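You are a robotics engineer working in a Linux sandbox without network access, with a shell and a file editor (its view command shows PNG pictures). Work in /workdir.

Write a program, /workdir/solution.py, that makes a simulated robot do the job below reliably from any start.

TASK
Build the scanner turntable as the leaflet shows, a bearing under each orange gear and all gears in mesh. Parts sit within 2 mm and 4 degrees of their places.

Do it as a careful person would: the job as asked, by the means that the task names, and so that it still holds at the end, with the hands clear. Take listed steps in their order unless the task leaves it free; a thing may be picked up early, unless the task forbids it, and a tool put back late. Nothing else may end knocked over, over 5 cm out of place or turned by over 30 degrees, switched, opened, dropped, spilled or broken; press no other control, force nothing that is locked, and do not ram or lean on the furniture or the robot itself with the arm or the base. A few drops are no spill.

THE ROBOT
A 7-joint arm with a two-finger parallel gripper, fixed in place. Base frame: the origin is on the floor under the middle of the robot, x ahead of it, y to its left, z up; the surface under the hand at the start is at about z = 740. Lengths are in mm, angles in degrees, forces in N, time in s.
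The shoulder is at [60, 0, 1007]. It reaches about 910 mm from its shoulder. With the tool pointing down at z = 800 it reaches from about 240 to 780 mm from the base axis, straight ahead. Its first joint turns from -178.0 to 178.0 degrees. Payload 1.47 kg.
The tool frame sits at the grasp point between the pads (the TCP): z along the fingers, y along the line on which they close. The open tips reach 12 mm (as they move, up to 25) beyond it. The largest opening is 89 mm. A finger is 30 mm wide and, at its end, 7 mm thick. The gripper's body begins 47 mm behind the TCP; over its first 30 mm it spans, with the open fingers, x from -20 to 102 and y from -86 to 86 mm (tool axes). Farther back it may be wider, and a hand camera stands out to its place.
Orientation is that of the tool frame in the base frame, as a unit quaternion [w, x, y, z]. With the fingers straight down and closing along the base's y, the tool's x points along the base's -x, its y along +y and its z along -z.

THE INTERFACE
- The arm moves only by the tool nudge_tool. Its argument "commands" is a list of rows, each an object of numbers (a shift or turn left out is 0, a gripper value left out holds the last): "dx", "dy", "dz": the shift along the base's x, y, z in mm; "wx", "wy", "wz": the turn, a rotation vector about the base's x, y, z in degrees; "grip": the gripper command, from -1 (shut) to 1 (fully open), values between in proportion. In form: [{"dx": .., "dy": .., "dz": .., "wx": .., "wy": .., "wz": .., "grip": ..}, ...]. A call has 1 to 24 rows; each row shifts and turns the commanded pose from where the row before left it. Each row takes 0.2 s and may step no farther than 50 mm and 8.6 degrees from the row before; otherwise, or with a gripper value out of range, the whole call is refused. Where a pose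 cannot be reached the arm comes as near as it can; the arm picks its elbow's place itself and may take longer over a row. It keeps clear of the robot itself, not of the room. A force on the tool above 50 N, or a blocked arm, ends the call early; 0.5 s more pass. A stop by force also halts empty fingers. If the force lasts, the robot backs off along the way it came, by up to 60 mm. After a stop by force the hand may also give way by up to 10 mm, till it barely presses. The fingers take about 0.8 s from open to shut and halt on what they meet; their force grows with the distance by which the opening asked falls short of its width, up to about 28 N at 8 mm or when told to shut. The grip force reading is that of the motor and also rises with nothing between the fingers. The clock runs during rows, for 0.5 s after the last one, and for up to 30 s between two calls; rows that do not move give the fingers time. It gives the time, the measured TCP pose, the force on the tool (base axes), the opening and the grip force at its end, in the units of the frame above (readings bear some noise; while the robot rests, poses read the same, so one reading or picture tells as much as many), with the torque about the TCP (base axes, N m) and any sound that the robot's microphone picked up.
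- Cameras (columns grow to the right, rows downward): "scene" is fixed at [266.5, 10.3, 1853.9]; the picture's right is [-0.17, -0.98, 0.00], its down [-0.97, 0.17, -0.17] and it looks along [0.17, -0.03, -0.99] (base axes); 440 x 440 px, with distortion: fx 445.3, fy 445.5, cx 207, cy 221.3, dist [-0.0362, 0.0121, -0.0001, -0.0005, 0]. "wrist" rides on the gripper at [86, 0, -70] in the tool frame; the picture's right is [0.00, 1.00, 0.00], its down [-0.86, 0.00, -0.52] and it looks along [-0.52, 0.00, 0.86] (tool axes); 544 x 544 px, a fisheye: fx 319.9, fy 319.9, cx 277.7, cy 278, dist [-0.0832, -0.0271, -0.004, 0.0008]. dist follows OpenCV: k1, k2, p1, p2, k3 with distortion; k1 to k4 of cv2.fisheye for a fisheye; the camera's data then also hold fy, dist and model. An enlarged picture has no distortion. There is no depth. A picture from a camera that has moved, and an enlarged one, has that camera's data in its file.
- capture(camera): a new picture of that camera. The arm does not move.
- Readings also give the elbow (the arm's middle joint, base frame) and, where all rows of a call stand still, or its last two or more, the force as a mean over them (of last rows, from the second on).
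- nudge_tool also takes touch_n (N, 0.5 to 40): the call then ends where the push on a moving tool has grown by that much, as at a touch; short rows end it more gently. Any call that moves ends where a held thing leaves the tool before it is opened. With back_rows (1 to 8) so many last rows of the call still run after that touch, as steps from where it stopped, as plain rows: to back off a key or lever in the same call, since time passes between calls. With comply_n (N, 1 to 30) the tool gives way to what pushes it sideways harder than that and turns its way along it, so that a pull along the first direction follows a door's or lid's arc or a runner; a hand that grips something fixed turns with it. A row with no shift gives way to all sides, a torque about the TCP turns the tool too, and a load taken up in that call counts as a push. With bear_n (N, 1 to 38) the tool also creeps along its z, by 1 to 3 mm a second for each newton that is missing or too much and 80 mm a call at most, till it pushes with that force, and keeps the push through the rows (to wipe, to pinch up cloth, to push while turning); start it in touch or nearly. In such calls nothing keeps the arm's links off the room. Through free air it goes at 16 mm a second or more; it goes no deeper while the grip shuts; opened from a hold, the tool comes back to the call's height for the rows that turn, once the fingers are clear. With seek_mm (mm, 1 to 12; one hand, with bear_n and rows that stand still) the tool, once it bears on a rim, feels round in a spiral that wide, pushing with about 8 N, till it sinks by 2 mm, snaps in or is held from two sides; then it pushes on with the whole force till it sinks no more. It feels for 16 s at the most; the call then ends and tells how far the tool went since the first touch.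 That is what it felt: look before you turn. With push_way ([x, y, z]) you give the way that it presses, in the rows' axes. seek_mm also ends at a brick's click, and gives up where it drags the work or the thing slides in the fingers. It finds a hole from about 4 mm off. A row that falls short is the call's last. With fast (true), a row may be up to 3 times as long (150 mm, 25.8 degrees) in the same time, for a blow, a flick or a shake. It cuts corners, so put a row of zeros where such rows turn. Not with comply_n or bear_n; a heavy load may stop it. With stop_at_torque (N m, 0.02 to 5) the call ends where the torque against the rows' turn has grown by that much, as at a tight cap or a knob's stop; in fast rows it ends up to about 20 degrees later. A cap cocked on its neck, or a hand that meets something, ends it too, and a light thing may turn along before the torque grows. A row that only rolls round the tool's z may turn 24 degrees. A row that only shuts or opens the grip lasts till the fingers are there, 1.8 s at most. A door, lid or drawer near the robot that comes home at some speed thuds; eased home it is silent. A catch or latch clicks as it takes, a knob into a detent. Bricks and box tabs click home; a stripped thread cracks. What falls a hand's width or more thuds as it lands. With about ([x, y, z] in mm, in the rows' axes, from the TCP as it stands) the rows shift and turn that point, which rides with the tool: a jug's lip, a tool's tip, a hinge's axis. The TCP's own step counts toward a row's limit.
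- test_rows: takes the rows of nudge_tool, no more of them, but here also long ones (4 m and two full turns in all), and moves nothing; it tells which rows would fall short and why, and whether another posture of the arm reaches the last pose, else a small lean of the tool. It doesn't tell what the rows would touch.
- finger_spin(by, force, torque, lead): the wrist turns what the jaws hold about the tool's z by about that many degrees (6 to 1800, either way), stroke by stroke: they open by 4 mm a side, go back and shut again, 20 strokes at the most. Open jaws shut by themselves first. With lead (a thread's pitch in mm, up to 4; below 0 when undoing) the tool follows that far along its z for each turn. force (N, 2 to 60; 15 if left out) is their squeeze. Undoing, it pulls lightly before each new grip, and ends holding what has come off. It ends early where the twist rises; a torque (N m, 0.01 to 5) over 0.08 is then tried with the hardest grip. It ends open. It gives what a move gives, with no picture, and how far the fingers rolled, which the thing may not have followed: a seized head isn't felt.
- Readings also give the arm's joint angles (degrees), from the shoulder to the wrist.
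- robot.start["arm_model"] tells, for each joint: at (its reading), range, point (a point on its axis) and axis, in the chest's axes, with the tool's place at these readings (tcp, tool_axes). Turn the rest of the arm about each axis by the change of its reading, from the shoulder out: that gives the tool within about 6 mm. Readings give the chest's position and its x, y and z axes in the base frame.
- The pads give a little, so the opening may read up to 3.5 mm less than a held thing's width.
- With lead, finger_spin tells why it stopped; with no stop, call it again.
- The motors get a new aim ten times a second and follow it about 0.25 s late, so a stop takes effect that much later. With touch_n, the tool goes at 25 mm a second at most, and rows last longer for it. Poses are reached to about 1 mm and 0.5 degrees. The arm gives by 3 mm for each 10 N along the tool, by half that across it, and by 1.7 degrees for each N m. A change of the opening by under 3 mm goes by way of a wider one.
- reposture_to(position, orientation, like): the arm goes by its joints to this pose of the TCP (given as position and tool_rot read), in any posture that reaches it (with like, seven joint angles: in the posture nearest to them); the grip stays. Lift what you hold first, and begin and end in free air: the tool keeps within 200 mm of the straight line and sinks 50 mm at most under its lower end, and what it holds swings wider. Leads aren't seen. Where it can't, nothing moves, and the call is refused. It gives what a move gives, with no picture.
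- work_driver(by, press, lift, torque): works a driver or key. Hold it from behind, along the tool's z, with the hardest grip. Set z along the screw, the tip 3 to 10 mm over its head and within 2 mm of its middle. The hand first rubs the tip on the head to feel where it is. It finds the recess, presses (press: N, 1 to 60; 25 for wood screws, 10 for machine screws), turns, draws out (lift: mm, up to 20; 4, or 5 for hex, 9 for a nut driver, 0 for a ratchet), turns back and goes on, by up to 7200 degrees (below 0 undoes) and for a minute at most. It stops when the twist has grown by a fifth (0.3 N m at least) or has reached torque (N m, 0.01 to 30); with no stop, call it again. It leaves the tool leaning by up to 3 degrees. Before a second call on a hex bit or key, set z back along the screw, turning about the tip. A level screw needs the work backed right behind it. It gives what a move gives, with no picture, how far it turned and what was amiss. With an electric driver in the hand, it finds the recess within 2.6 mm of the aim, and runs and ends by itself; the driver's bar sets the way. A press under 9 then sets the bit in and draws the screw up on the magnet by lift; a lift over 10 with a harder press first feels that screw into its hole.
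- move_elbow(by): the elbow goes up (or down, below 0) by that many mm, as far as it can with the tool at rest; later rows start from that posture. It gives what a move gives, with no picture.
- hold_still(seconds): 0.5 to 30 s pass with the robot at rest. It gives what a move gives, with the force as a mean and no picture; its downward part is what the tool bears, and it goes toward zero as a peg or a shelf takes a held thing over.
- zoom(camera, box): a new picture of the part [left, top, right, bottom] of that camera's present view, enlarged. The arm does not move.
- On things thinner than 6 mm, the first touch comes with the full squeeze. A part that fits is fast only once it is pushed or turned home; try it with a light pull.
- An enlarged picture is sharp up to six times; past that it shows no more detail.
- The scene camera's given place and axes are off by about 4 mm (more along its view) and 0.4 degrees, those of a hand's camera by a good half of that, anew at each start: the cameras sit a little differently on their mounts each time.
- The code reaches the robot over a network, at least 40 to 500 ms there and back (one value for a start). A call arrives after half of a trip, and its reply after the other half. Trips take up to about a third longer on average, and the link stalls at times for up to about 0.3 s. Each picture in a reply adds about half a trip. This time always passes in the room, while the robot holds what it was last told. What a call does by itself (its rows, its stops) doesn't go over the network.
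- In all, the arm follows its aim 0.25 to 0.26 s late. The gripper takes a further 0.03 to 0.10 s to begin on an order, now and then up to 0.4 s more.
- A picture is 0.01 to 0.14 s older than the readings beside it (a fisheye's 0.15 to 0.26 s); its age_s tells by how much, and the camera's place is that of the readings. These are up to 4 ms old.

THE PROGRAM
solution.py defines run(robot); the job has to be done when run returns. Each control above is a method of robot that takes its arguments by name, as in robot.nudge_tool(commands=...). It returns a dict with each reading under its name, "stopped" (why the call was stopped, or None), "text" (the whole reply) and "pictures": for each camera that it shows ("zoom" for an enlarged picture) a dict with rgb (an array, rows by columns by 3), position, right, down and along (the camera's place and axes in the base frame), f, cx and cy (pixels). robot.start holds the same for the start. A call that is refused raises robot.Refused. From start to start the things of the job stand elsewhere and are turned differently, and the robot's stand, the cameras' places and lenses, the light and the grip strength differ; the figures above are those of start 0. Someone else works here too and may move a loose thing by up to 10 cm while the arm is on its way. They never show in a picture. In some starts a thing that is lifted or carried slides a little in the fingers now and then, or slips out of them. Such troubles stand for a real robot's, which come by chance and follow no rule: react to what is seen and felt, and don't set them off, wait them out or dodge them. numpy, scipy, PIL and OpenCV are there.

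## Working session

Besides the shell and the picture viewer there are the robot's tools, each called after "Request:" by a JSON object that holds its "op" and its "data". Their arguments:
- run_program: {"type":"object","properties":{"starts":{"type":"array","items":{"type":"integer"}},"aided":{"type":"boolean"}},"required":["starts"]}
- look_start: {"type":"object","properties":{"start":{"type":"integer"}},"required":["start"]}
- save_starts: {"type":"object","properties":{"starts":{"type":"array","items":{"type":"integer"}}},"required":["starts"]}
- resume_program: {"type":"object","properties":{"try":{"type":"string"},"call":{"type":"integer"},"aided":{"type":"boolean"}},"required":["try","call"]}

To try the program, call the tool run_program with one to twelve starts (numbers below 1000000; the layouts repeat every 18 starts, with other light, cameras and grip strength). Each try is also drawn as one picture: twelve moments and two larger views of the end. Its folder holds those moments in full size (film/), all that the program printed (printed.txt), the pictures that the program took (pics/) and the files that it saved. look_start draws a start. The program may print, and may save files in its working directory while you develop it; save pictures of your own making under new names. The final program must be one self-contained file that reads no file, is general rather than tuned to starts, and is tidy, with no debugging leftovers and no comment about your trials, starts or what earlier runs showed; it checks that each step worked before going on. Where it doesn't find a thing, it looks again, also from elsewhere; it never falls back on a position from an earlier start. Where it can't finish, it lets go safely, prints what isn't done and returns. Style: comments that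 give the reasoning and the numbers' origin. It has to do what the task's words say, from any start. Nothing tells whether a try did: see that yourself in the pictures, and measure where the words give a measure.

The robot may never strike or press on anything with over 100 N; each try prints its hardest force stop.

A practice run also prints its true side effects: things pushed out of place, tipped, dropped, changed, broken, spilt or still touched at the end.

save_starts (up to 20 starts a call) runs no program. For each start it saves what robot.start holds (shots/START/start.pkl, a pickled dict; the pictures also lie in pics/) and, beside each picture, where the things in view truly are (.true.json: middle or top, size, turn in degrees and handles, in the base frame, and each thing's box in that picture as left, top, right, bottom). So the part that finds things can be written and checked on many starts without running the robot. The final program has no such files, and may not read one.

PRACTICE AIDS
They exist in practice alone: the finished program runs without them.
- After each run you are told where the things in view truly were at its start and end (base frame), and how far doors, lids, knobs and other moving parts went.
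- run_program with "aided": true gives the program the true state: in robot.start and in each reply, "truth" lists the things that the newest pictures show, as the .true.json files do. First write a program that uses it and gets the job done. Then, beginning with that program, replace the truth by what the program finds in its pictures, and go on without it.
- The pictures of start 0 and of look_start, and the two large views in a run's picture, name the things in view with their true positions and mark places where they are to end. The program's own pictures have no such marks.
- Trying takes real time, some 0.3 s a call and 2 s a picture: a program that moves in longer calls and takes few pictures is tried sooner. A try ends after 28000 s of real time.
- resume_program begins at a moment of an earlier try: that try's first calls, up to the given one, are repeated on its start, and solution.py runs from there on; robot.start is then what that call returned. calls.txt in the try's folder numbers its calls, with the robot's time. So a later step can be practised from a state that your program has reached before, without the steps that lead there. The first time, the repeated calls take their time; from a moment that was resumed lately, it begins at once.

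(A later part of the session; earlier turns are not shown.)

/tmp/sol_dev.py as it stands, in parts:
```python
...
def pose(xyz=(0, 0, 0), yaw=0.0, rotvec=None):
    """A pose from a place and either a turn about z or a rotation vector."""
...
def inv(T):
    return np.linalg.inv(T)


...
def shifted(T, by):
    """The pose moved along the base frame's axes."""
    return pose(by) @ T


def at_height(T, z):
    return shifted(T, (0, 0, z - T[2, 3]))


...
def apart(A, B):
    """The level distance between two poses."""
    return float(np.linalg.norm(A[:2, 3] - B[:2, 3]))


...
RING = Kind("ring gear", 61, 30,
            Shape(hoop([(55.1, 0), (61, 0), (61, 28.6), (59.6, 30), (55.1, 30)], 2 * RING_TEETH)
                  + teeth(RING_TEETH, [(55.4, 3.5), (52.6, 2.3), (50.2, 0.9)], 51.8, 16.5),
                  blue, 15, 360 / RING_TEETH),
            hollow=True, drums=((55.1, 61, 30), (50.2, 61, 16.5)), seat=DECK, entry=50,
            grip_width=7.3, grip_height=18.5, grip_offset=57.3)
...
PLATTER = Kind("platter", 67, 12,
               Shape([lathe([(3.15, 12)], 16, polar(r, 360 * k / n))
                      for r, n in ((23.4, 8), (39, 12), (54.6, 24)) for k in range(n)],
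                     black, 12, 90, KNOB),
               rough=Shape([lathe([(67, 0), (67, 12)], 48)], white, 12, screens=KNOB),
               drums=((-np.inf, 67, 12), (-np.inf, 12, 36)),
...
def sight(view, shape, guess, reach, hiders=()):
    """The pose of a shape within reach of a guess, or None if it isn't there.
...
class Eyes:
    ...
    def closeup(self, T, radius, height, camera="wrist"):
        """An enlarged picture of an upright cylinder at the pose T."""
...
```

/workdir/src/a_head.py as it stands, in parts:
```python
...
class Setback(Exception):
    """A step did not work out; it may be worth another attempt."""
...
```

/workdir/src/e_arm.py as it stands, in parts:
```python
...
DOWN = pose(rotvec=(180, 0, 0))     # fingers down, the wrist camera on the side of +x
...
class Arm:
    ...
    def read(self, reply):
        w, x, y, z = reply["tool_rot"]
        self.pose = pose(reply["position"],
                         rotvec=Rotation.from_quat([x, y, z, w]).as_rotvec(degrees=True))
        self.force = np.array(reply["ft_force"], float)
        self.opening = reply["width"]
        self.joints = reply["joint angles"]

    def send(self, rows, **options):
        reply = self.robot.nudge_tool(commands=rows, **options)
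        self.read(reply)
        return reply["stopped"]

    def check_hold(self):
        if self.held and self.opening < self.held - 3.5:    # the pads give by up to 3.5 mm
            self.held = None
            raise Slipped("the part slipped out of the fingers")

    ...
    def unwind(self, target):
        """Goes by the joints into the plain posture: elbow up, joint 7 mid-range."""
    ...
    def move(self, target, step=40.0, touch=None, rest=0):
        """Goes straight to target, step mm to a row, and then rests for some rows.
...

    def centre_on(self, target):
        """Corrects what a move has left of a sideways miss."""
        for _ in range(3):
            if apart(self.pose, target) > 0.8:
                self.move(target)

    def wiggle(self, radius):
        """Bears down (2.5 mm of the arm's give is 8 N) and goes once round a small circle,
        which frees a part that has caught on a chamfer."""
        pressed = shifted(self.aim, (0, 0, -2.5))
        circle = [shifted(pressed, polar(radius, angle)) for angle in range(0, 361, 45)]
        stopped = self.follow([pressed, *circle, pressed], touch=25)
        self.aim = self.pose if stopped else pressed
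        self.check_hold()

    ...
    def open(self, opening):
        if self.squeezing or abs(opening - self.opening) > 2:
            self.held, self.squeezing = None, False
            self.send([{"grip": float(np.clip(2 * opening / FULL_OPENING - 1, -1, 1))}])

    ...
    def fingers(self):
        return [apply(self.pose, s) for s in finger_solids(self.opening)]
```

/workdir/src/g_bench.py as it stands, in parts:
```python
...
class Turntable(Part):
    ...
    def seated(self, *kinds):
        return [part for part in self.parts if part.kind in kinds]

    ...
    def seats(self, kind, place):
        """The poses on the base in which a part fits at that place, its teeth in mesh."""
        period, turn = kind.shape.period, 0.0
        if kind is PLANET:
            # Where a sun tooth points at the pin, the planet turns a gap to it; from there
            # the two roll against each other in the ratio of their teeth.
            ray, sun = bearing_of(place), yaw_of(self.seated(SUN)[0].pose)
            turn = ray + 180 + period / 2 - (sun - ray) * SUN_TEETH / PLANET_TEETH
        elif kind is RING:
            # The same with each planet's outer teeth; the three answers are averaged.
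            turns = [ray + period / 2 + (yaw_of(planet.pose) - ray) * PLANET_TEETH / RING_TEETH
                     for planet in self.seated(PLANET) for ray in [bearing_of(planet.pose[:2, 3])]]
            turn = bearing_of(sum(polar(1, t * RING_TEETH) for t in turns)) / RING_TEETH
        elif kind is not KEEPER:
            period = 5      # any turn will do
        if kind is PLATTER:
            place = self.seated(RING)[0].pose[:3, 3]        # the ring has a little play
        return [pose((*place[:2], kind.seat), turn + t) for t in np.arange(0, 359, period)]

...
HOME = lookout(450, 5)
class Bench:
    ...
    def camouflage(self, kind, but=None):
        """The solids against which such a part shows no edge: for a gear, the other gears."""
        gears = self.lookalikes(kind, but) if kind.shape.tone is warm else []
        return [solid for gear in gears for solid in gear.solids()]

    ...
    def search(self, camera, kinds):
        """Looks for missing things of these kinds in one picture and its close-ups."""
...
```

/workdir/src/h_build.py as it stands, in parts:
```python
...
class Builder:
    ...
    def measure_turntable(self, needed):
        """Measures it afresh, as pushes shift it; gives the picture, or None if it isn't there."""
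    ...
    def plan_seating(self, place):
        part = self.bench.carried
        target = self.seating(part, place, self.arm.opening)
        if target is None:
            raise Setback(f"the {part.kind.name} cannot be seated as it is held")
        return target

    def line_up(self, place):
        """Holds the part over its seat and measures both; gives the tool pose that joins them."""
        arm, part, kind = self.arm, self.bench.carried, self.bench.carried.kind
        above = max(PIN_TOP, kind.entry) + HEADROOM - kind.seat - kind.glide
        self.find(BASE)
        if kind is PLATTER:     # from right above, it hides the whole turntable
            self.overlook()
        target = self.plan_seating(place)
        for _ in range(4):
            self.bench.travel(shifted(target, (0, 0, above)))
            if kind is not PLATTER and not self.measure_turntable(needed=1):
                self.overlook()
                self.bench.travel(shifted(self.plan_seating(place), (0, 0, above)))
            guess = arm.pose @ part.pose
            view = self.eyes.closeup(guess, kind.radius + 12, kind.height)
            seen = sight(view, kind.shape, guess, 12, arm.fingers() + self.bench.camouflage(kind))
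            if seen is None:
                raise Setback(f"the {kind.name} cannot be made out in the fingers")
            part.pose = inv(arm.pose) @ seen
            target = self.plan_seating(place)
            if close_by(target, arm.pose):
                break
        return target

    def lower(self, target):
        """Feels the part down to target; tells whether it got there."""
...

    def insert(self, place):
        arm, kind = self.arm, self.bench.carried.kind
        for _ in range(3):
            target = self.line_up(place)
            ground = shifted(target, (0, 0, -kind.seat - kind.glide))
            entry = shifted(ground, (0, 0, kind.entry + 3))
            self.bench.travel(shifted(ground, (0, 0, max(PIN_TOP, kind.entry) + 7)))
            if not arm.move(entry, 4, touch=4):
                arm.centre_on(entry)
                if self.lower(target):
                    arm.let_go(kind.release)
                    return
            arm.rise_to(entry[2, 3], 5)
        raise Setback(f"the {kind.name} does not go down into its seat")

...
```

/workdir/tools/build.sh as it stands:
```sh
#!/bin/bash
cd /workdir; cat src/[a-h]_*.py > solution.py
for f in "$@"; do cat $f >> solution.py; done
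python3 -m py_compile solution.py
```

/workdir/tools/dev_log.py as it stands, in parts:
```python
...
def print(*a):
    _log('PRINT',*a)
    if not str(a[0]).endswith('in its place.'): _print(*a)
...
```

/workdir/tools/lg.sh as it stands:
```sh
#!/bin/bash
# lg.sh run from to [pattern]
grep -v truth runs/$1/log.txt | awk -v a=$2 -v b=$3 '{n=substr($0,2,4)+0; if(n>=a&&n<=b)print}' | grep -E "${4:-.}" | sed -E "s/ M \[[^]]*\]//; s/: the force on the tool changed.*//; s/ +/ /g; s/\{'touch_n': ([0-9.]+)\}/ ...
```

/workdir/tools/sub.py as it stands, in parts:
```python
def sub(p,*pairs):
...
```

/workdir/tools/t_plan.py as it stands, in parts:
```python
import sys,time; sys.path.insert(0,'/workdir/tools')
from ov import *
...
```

```bash
cd /workdir && cat > tools/fin.py <<'EOF'
import sys,re,glob,numpy as np
for f in sorted(sum((glob.glob(f'/workdir/runs/{a}_*/log.txt') for a in sys.argv[1:]),[])):
    L=open(f).read().split('\n')
    if not any('is built' in l for l in L): continue
    def last(pat,end):
        for l in reversed(L[:end]):
            m=re.search(pat+r' \((.*?),(.*?),(.*?)\)',l)
            if m: return np.array([float(x) for x in m.groups()])
    out=[]
    for name in ('sun gear','ring gear','keeper','platter'):
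        e=[i for i,l in enumerate(L) if f'The {name} is in its' in l][0]
        d=last(name+' [LF]',e)-last('< measure',e); out.append(f'{name[:4]} {d[0]:5.1f},{d[1]:5.1f} ={np.hypot(*d[:2]):.1f}')
    print(f.split('/')[-2].ljust(13),' | '.join(out),'inj' if any('INJECT platter' in l for l in L) else '')
EOF
python3 tools/fin.py 015 019 022 023 024 025 026 028; n=$(grep "> insert" runs/024_start18/log.txt | tail -1 | cut -c2-4); bash tools/lg.sh 024_start18 $((n+4)) 999 "nudge|< |platter"
```

```text
015_start0    sun   -0.2, -0.2 =0.3 | ring   1.0, -0.5 =1.1 | keep  -0.1,  0.1 =0.2 | plat   1.6, -0.6 =1.7 
015_start1    sun    0.1, -0.1 =0.2 | ring  -0.6,  0.7 =0.9 | keep   0.0,  0.0 =0.0 | plat   0.1,  1.5 =1.5 
015_start2    sun   -0.1,  0.1 =0.2 | ring   0.1, -0.2 =0.2 | keep  -0.0, -0.1 =0.1 | plat   0.7, -0.8 =1.0 
015_start4    sun    0.1, -0.3 =0.3 | ring   0.3, -0.0 =0.3 | keep   0.0,  0.0 =0.0 | plat   0.1, -0.3 =0.3 
019_start10   sun   -0.2, -0.1 =0.2 | ring  -0.3,  0.7 =0.8 | keep  -0.0, -0.1 =0.1 | plat   0.5, -0.4 =0.6 
019_start15   sun   -0.3,  0.1 =0.3 | ring   0.3, -0.0 =0.3 | keep  -0.1,  0.1 =0.1 | plat   0.0, -0.1 =0.1 
019_start16   sun    0.1,  0.2 =0.2 | ring   0.0, -0.3 =0.3 | keep  -0.1,  0.1 =0.1 | plat  -0.2,  0.3 =0.4 
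019_start5    sun   -0.1, -0.1 =0.2 | ring   0.6,  0.3 =0.7 | keep  -0.0,  0.1 =0.1 | plat   1.2,  0.5 =1.3 
019_start6    sun    0.0, -0.3 =0.3 | ring  -0.4,  0.2 =0.4 | keep   0.0,  0.0 =0.0 | plat   0.2, -0.4 =0.4 
019_start7    sun   -0.0,  0.1 =0.1 | ring   0.3, -0.1 =0.3 | keep  -0.0, -0.1 =0.1 | plat   0.7,  0.5 =0.8 
019_start8    sun   -0.0, -0.2 =0.2 | ring   0.5, -0.3 =0.6 | keep  -0.0,  0.1 =0.1 | plat   0.7, -0.2 =0.7 
022_start16   sun    0.1,  0.0 =0.1 | ring  -0.6,  0.1 =0.6 | keep  -0.1,  0.1 =0.2 | plat  -0.4,  0.2 =0.4 
022_start3    sun    0.2, -0.3 =0.4 | ring   0.1,  0.7 =0.7 | keep   0.1,  0.0 =0.1 | plat   0.8,  1.0 =1.3 
022_start9    sun   -0.1, -0.0 =0.1 | ring   0.0,  0.8 =0.8 | keep  -0.1,  0.1 =0.2 | plat   0.2,  0.9 =1.0 
023_start12   sun    0.1, -0.1 =0.1 | ring  -0.8, -0.8 =1.1 | keep   0.1, -0.1 =0.1 | plat  -0.1, -0.6 =0.6 inj
023_start13   sun    0.1, -0.2 =0.2 | ring   0.4, -0.0 =0.4 | keep  -0.2, -0.0 =0.2 | plat   0.4, -0.2 =0.4 inj
024_start18   sun   -0.1, -0.1 =0.2 | ring  -0.3, -0.8 =0.8 | keep   0.1,  0.0 =0.1 | plat   0.0, -1.0 =1.0 inj
024_start20   sun   -0.2,  0.1 =0.2 | ring   0.1,  0.0 =0.2 | keep  -0.1,  0.2 =0.2 | plat  -0.4,  0.4 =0.5 inj
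025_start19   sun   -0.2, -0.1 =0.2 | ring   0.5, -0.1 =0.5 | keep   0.1,  0.0 =0.1 | plat   0.8, -0.5 =1.0 inj
026_start25   sun    0.2,  0.0 =0.2 | ring  -0.3, -1.1 =1.2 | keep  -0.0,  0.0 =0.1 | plat   0.3, -1.4 =1.4 inj
026_start26   sun    0.1, -0.0 =0.1 | ring   0.9, -0.5 =1.1 | keep   0.0, -0.1 =0.1 | plat   0.1, -0.7 =0.7 inj
026_start28   sun    0.2, -0.1 =0.3 | ring  -0.9,  0.4 =1.0 | keep  -0.0, -0.1 =0.1 | plat  -1.5,  1.1 =1.9 inj
026_start32   sun    0.1,  0.1 =0.2 | ring  -0.3, -0.0 =0.3 | keep   0.0,  0.1 =0.1 | plat  -0.4, -0.6 =0.7 inj
028_start33   sun    0.1, -0.1 =0.2 | ring   0.2, -0.6 =0.7 | keep  -0.2, -0.0 =0.2 | plat   0.6, -0.4 =0.7 inj
028_start35   sun   -0.1, -0.0 =0.1 | ring   0.2, -0.4 =0.5 | keep   0.0,  0.1 =0.1 | plat   0.3, -0.0 =0.3 inj
028_start36   sun    0.1,  0.2 =0.2 | ring   1.1,  0.4 =1.2 | keep   0.2, -0.0 =0.2 | plat  -0.3,  1.4 =1.4 
028_start37   sun    0.1, -0.2 =0.2 | ring   0.4, -0.3 =0.5 | keep  -0.1,  0.1 =0.1 | plat  -1.2, -1.0 =1.6 inj
[466 729] nudge 3 [569.9, 20.6, 866.6] F [-0.6, -0.6, -2.0] w 23.9 j7 -80.9 
[467 730] nudge 3 [567.0, 18.9, 859.4] F [-0.7, -0.1, -1.4] w 23.9 j7 -80.9 
[468 730] fit 468 platter F (566.13,18.51,818.17) y53.2 t0.1 1.00 #463
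[468 730] fit 468 platter L (566.09,18.31,817.86) y53.1 t0.0 1.00 #464
[468 730] < line_up (568.31,18.83,837.54) y93.7 t0.0
[469 733] nudge 3 [567.7, 18.9, 852.4] F [-0.7, 0.0, -0.5] w 23.9 j7 -80.4 
[470 734] nudge 1 t4 [568.0, 18.3, 848.7] F [0.1, 0.9, -1.0] w 23.9 j7 -80.7 
[471 737] nudge 11 t6 [568.5, 18.2, 837.1] F [-1.1, -0.1, 0.3] w 23.9 j7 -79.8 
[472 738] nudge 1 [568.2, 18.2, 836.3] F [-0.9, -1.2, -0.2] w 32.1 j7 -79.8 
[473 740] nudge 6 [568.5, 17.9, 848.9] F [0.2, -0.2, -0.8] w 32.1 j7 -80.7 
[474 741] nudge 2 [567.8, 18.3, 865.6] F [-0.4, -0.1, 0.3] w 32.1 j7 -81.8 
[474 741] > inspect platter 
[475 742] nudge 1 [568.1, 18.3, 870.9] F [-0.2, -0.4, -0.3] w 32.1 j7 -82.2 
[476 743] nudge 5 [570.2, -40.8, 884.3] F [0.0, -0.6, -0.4] w 32.1 j7 -89.2 
[477 743] fit 477 platter F (567.75,18.05,795.98) y143.6 t0.1 1.00 #465
[477 743] fit 477 platter L (567.74,18.05,796.00) y143.6 t0.0 1.00 #466
[477 743] PRINT The platter is in its place.
[478 745] nudge 2 [569.7, -41.2, 920.7] F [0.3, -0.3, 0.1] w 32.1 j7 -91.3 
```

```bash
cd /workdir && cat > tools/dev_fine.py <<'EOF'

def run(robot):
    B=Builder(robot); arm=B.arm; arm.unwind(HOME); rng=np.random.default_rng(1)
    for gain,rest in ((1,0),(0.6,0),(1,2)):
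        E=[]
        for k in range(6):
            T=pose((rng.uniform(480,680),rng.uniform(-50,150),900),rng.uniform(-90,90))@DOWN
            arm.move(T); e=[]
            for j in range(6):
                miss=(arm.pose-T)[:3,3]; e.append(np.hypot(*miss[:2]))
                arm.send([dict(dx=-gain*miss[0],dy=-gain*miss[1])]+[{}]*rest)
            E.append(e)
        print(gain,rest); print(np.round(E,1))
EOF
bash tools/build.sh tools/dev_fine.py
```

```text
(no output)
```

Request:
{"op": "run_program", "data": {"starts": [40], "aided": true}}

```text
start 40: the program ran to its end; ended at 137 s after 127 calls; force stops 0; side effects: none; picture: runs/029_start40/film.png
truly, at the start (base frame, mm): turntable base middle [634.0, -22.0, 770.0], turned -107.0 degrees; ball bearing middle [482.0, 234.0, 743.0], turned 70.0 degrees; planet gear middle [477.0, -141.0, 747.0], turned 54.0 degrees; ball bearing middle [522.0, -228.0, 743.0], turned -62.0 degrees; planet gear middle [772.0, -58.0, 747.0], turned 43.0 degrees; ball bearing middle [491.0, -28.0, 743.0], turned 69.0 degrees; planet gear middle [524.0, -307.0, 747.0], turned -14.0 degrees; sun gear middle [584.0, 238.0, 747.0], turned 97.0 degrees; ring gear middle [714.0, 228.0, 755.0], turned 171.0 degrees; gear keeper middle [554.0, 133.0, 744.0], turned 94.0 degrees; turntable platter middle [703.0, -225.0, 758.0], turned 20.0 degrees
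truly, at the end (base frame, mm): turntable base middle [634.0, -22.0, 770.0], turned -107.0 degrees; ball bearing middle [482.0, 234.0, 743.0], turned 70.0 degrees; planet gear middle [477.0, -141.0, 747.0], turned 54.0 degrees; ball bearing middle [522.0, -228.0, 743.0], turned -62.0 degrees; planet gear middle [772.0, -58.0, 747.0], turned 43.0 degrees; ball bearing middle [491.0, -28.0, 743.0], turned 69.0 degrees; planet gear middle [524.0, -307.0, 747.0], turned -14.0 degrees; sun gear middle [584.0, 238.0, 747.0], turned 97.0 degrees; ring gear middle [714.0, 228.0, 755.0], turned 171.0 degrees; gear keeper middle [554.0, 133.0, 744.0], turned 94.0 degrees; turntable platter middle [703.0, -225.0, 758.0], turned 20.0 degrees; leaflet middle [919.0, 35.0, 873.0], turned -92.0 degrees; magnifying glass middle [870.0, -370.0, 749.0], turned 176.0 degrees
1 0
[[2.1 0.3 0.3 0.2 0.2 0.4]
 [2.  0.4 0.2 0.1 0.8 0.4]
 [0.9 0.5 0.4 1.3 0.7 1.1]
 [1.5 0.3 0.1 0.2 0.3 0.2]
 [0.9 0.6 0.4 0.5 0.7 0.6]
 [0.6 0.2 0.3 1.5 0.3 0.3]]
0.6 0
[[0.8 0.6 1.2 0.3 0.4 0.5]
 [1.7 0.3 0.4 0.4 0.8 0.8]
 [1.2 0.8 0.8 0.5 0.4 0.4]
 [2.4 0.1 0.2 0.2 0.2 0.2]
 [2.4 1.2 0.6 0.5 0.7 0.6]
 [1.1 0.2 1.1 0.4 0.4 0.3]]
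1 2
[[0.5 0.4 0.4 1.1 0.4 0.3]
 [0.9 0.7 0.5 0.8 0.6 0.8]
 [0.5 0.7 0.9 0.9 0.5 0.3]
 [0.8 0.5 0.5 0.5 0.9 0.5]
 [1.1 0.8 0.8 0.1 0.1 1.3]
 [2.3 0.2 1.5 0.1 0.1 0.1]]
```

```bash
cd /workdir && cat > /tmp/p.py <<'EOF'
import sys; sys.path.insert(0,'/workdir/tools')
from sub import sub
sub('e_arm.py',
 (('    def centre_on','    def wiggle'),'''    def centre_on(self, target, within):
        """Trims away what a move has left of a sideways miss."""
        for _ in range(10):
            if apart(self.pose, target) > within:
                dx, dy = 0.8 * (target - self.pose)[:2, 3]
                self.send([{"dx": float(dx), "dy": float(dy)}])
                self.aim = shifted(self.aim, (*(target - self.aim)[:2, 3], 0))
                self.check_hold()

'''))
sub('g_bench.py',
 ('''            place = self.seated(RING)[0].pose[:3, 3]        # the ring has a little play''',
  '''            place = self.seated(RING)[0].pose[:3, 3] / 2    # between the axis and the ring's middle'''))
sub('h_build.py',
 (('''            guess = arm.pose @ part.pose
            view = self.eyes.closeup(guess, kind.radius + 12''','''            target = self.plan_seating(place)
            if close_by'''),'''            part.pose = inv(arm.pose) @ self.sight_held(arm.pose @ part.pose)
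'''),
 ('''    def line_up(self''','''    def sight_held(self, guess):
        """The pose of the part in the fingers, which may have slid."""
        kind = self.bench.carried.kind
        view = self.eyes.closeup(guess, kind.radius + 12, kind.height)
        seen = sight(view, kind.shape, guess, 12, self.arm.fingers() + self.bench.camouflage(kind))
        if seen is None:
            raise Setback(f"the {kind.name} cannot be made out in the fingers")
        return seen

    def line_up(self'''),
 ('''    def insert(self, place):''','''    def centre(self, place):
        """Ring and platter each have about 1 mm of play, which would add up. Each is eased
        off its seat and moved to the middle."""
        arm, part = self.arm, self.bench.carried
        arm.rest(2)
        if part.kind is RING:
            self.measure_turntable(needed=2)
        seat = self.turntable.pose @ self.turntable.seats(part.kind, place)[0]
        seen = self.sight_held(at_height(arm.pose @ part.pose, seat[2, 3]))
        target = shifted(arm.pose, (*(seat - seen)[:2, 3], 1))
        arm.move(target)
        arm.centre_on(target, 0.3)

    def insert(self, place):'''),
 ('''                arm.centre_on(entry)
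                if self.lower(target):
''','''                arm.centre_on(entry, 0.5)
                if self.lower(target):
                    if kind in (RING, PLATTER):
                        self.centre(place)
'''))
EOF
python3 /tmp/p.py; bash tools/build.sh tools/dev_log.py
```

```text
(no output)
```

Request:
{"op": "run_program", "data": {"starts": [34,41,42,43,44,45], "aided": true}}

```text
start 34: the program ran to its end; ended at 409 s after 272 calls; force stops 0; side effects: none; picture: runs/030_start34/film.png
truly, at the start (base frame, mm): turntable base middle [663.0, 94.0, 770.0], turned -88.0 degrees; ball bearing middle [801.0, 274.0, 743.0], turned 10.0 degrees; planet gear middle [536.0, 136.0, 747.0], turned 170.0 degrees; ball bearing middle [476.0, 69.0, 743.0], turned -63.0 degrees; planet gear middle [537.0, -29.0, 747.0], turned 115.0 degrees; ball bearing middle [571.0, 204.0, 743.0], turned -132.0 degrees; planet gear middle [557.0, -190.0, 747.0], turned -28.0 degrees; sun gear middle [471.0, 165.0, 747.0], turned 57.0 degrees; ring gear middle [640.0, 444.0, 755.0], turned 175.0 degrees; gear keeper middle [707.0, 254.0, 744.0], turned 12.0 degrees; turntable platter middle [690.0, -106.0, 758.0], turned 5.0 degrees
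truly, at the end (base frame, mm): turntable platter middle [664.0, 94.0, 814.0], turned -49.0 degrees; leaflet middle [974.0, 115.0, 873.0], turned -91.0 degrees; stepper driver middle [616.0, -319.0, 756.0], turned -93.0 degrees; stepper driver middle [664.0, -320.0, 756.0], turned -86.0 degrees
The turntable is built.
calls 272 t 409.3 cpu 16

start 41: the program ran to its end; ended at 469 s after 322 calls; force stops 0; side effects: none; picture: runs/030_start41/film.png
truly, at the start (base frame, mm): turntable base middle [696.0, 75.0, 770.0], turned 115.0 degrees; ball bearing middle [540.0, 270.0, 743.0], turned -153.0 degrees; planet gear middle [483.0, -13.0, 747.0], turned -144.0 degrees; ball bearing middle [628.0, 232.0, 743.0], turned -134.0 degrees; planet gear middle [404.0, 17.0, 747.0], turned 25.0 degrees; ball bearing middle [533.0, -93.0, 743.0], turned -122.0 degrees; planet gear middle [384.0, -120.0, 747.0], turned -19.0 degrees; sun gear middle [518.0, 105.0, 747.0], turned 129.0 degrees; ring gear middle [612.0, 375.0, 755.0], turned 99.0 degrees; gear keeper middle [454.0, 254.0, 744.0], turned 144.0 degrees; turntable platter middle [712.0, -127.0, 758.0], turned 33.0 degrees; stepper driver middle [566.0, -369.0, 756.0], turned -93.0 degrees; stepper driver middle [568.0, -428.0, 756.0], turned -96.0 degrees; stepper driver middle [614.0, -370.0, 756.0], turned -86.0 degrees; antistatic pad middle [590.0, -400.0, 742.0], turned -90.0 degrees; stepper driver middle [613.0, -430.0, 756.0], turned -83.0 degrees
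truly, at the end (base frame, mm): turntable base middle [696.0, 75.0, 770.0], turned 115.0 degrees; turntable platter middle [697.0, 74.0, 814.0], turned 55.0 degrees; leaflet middle [920.0, 16.0, 873.0], turned -89.0 degrees; magnifying glass middle [870.0, -270.0, 749.0], turned 176.0 degrees
Looking where it fell: the part slipped out of the fingers.
Trying again: the bearing is not in its seat.
Trying again: the bearing is not where it was.
Trying again: the bearing cannot be seated as it is held.
The turntable is built.
calls 322 t 468.9 cpu 20

start 42: the program ran to its end; ended at 528 s after 333 calls; force stops 0; side effects: none; picture: runs/030_start42/film.png
truly, at the start (base frame, mm): turntable base middle [604.0, 99.0, 770.0], turned -81.0 degrees; ball bearing middle [473.0, 152.0, 743.0], turned -137.0 degrees; planet gear middle [452.0, -82.0, 747.0], turned -104.0 degrees; ball bearing middle [391.0, 26.0, 743.0], turned 146.0 degrees; planet gear middle [451.0, 71.0, 747.0], turned -164.0 degrees; ball bearing middle [723.0, 104.0, 743.0], turned 103.0 degrees; planet gear middle [497.0, -174.0, 747.0], turned -179.0 degrees; sun gear middle [411.0, 396.0, 747.0], turned -58.0 degrees; ring gear middle [622.0, 318.0, 755.0], turned 163.0 degrees; gear keeper middle [462.0, 247.0, 744.0], turned 18.0 degrees; turntable platter middle [628.0, -83.0, 758.0], turned 0.0 degrees
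truly, at the end (base frame, mm): turntable base middle [606.0, 99.0, 770.0], turned -81.0 degrees; turntable platter middle [606.0, 99.0, 814.0], turned 28.0 degrees; leaflet middle [859.0, 120.0, 873.0], turned -90.0 degrees; magnifying glass middle [820.0, -220.0, 749.0], turned 176.0 degrees; stepper driver middle [564.0, -320.0, 756.0], turned -86.0 degrees; stepper driver middle [516.0, -319.0, 756.0], turned -93.0 degrees; fan bridge middle [665.0, -330.0, 747.0], turned -87.0 degrees; antistatic pad middle [540.0, -350.0, 742.0], turned -90.0 degrees
Looking where it fell: the part slipped out of the fingers.
Trying again: the planet gear is not in its seat.
The turntable is built.
calls 333 t 527.5 cpu 18

start 43: the program ran to its end; ended at 632 s after 337 calls; force stops 0; side effects: none; picture: runs/030_start43/film.png
truly, at the start (base frame, mm): turntable base middle [586.0, 192.0, 770.0], turned 57.0 degrees; ball bearing middle [391.0, 67.0, 743.0], turned -82.0 degrees; planet gear middle [701.0, -58.0, 747.0], turned 96.0 degrees; ball bearing middle [658.0, 37.0, 743.0], turned 164.0 degrees; planet gear middle [383.0, 128.0, 747.0], turned 144.0 degrees; ball bearing middle [725.0, 103.0, 743.0], turned 93.0 degrees; planet gear middle [431.0, -10.0, 747.0], turned 146.0 degrees; sun gear middle [468.0, 388.0, 747.0], turned 164.0 degrees; ring gear middle [629.0, 398.0, 755.0], turned 160.0 degrees; gear keeper middle [432.0, 219.0, 744.0], turned 73.0 degrees; turntable platter middle [565.0, -73.0, 758.0], turned -13.0 degrees
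truly, at the end (base frame, mm): turntable base middle [587.0, 193.0, 770.0], turned 57.0 degrees; ring gear middle [587.0, 192.0, 789.0], turned 53.0 degrees; turntable platter middle [587.0, 193.0, 814.0], turned 12.0 degrees; leaflet middle [858.0, 129.0, 873.0], turned -88.0 degrees
Trying again: the ring gear cannot be made out in the fingers.
Trying again: the part slipped out of the fingers.
The turntable is built.
calls 337 t 631.3 cpu 19

start 44: the program ran to its end; ended at 419 s after 278 calls; force stops 0; side effects: none; picture: runs/030_start44/film.png
truly, at the start (base frame, mm): turntable base middle [595.0, 240.0, 770.0], turned -97.0 degrees; ball bearing middle [654.0, 388.0, 743.0], turned 178.0 degrees; planet gear middle [720.0, 305.0, 747.0], turned -146.0 degrees; ball bearing middle [730.0, 192.0, 743.0], turned -180.0 degrees; planet gear middle [460.0, -8.0, 747.0], turned 68.0 degrees; ball bearing middle [475.0, 245.0, 743.0], turned -62.0 degrees; planet gear middle [440.0, 113.0, 747.0], turned 116.0 degrees; sun gear middle [449.0, 343.0, 747.0], turned -94.0 degrees; ring gear middle [530.0, 490.0, 755.0], turned -102.0 degrees; gear keeper middle [360.0, 225.0, 744.0], turned 53.0 degrees; turntable platter middle [605.0, -41.0, 758.0], turned 10.0 degrees; stepper driver middle [516.0, -219.0, 756.0], turned -93.0 degrees; stepper driver middle [564.0, -220.0, 756.0], turned -86.0 degrees
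truly, at the end (base frame, mm): turntable base middle [595.0, 240.0, 770.0], turned -97.0 degrees; ring gear middle [595.0, 241.0, 789.0], turned -127.0 degrees; turntable platter middle [595.0, 241.0, 814.0], turned -57.0 degrees; leaflet middle [866.0, 220.0, 873.0], turned -89.0 degrees
The turntable is built.
calls 278 t 418.7 cpu 18

start 45: the program ran to its end; ended at 432 s after 319 calls; force stops 0; side effects: none; picture: runs/030_start45/film.png
truly, at the start (base frame, mm): turntable base middle [594.0, 52.0, 770.0], turned -85.0 degrees; ball bearing middle [480.0, -63.0, 743.0], turned 75.0 degrees; planet gear middle [401.0, -166.0, 747.0], turned 85.0 degrees; ball bearing middle [732.0, 100.0, 743.0], turned 10.0 degrees; planet gear middle [350.0, 22.0, 747.0], turned 68.0 degrees; ball bearing middle [398.0, -59.0, 743.0], turned 77.0 degrees; planet gear middle [494.0, -136.0, 747.0], turned -99.0 degrees; sun gear middle [448.0, 218.0, 747.0], turned -145.0 degrees; ring gear middle [637.0, 325.0, 755.0], turned 23.0 degrees; gear keeper middle [446.0, 35.0, 744.0], turned -109.0 degrees; turntable platter middle [667.0, -119.0, 758.0], turned -93.0 degrees; stepper driver middle [516.0, -369.0, 756.0], turned -93.0 degrees
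truly, at the end (base frame, mm): turntable base middle [594.0, 52.0, 770.0], turned -85.0 degrees; ring gear middle [596.0, 52.0, 789.0], turned 13.0 degrees; turntable platter middle [595.0, 51.0, 814.0], turned -65.0 degrees; leaflet middle [872.0, 68.0, 873.0], turned -88.0 degrees; magnifying glass middle [820.0, -270.0, 749.0], turned 176.0 degrees; stepper driver middle [564.0, -370.0, 756.0], turned -86.0 degrees; stepper driver middle [516.0, -369.0, 756.0], turned -93.0 degrees; fan bridge middle [665.0, -380.0, 747.0], turned -87.0 degrees; antistatic pad middle [540.0, -400.0, 742.0], turned -90.0 degrees
The turntable is built.
calls 319 t 431.9 cpu 18
```

```bash
cd /workdir && ls && python3 tools/fin.py 030; wc -l src/*
```

```text
__pycache__
pics
runs
shots
solution.py
src
src_v1
src_v2
start0
tools
view
030_start34   sun   -0.1, -0.1 =0.1 | ring  -0.1,  0.3 =0.4 | keep  -0.0, -0.0 =0.0 | plat   0.4,  0.5 =0.6 
030_start41   sun   -0.0,  0.1 =0.1 | ring   0.3, -0.2 =0.4 | keep  -0.0, -0.1 =0.1 | plat   0.9, -0.7 =1.1 
030_start42   sun   -0.1, -0.1 =0.2 | ring   0.7, -0.5 =0.8 | keep  -0.0, -0.1 =0.1 | plat   0.3,  0.5 =0.6 
030_start43   sun   -0.1, -0.2 =0.2 | ring  -0.9,  0.2 =0.9 | keep   0.0,  0.1 =0.1 | plat  -0.1,  0.3 =0.3 
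030_start44   sun   -0.1,  0.0 =0.1 | ring  -0.2,  0.5 =0.5 | keep  -0.0,  0.1 =0.1 | plat   0.2,  0.6 =0.6 
030_start45   sun    0.2,  0.2 =0.3 | ring  -0.3, -0.0 =0.3 | keep   0.1, -0.1 =0.1 | plat   0.5, -0.5 =0.7 
   30 src/a_head.py
   59 src/b_geom.py
  191 src/c_kit.py
  236 src/d_vision.py
  217 src/e_arm.py
  145 src/f_eyes.py
  334 src/g_bench.py
  391 src/h_build.py
 1603 total
```

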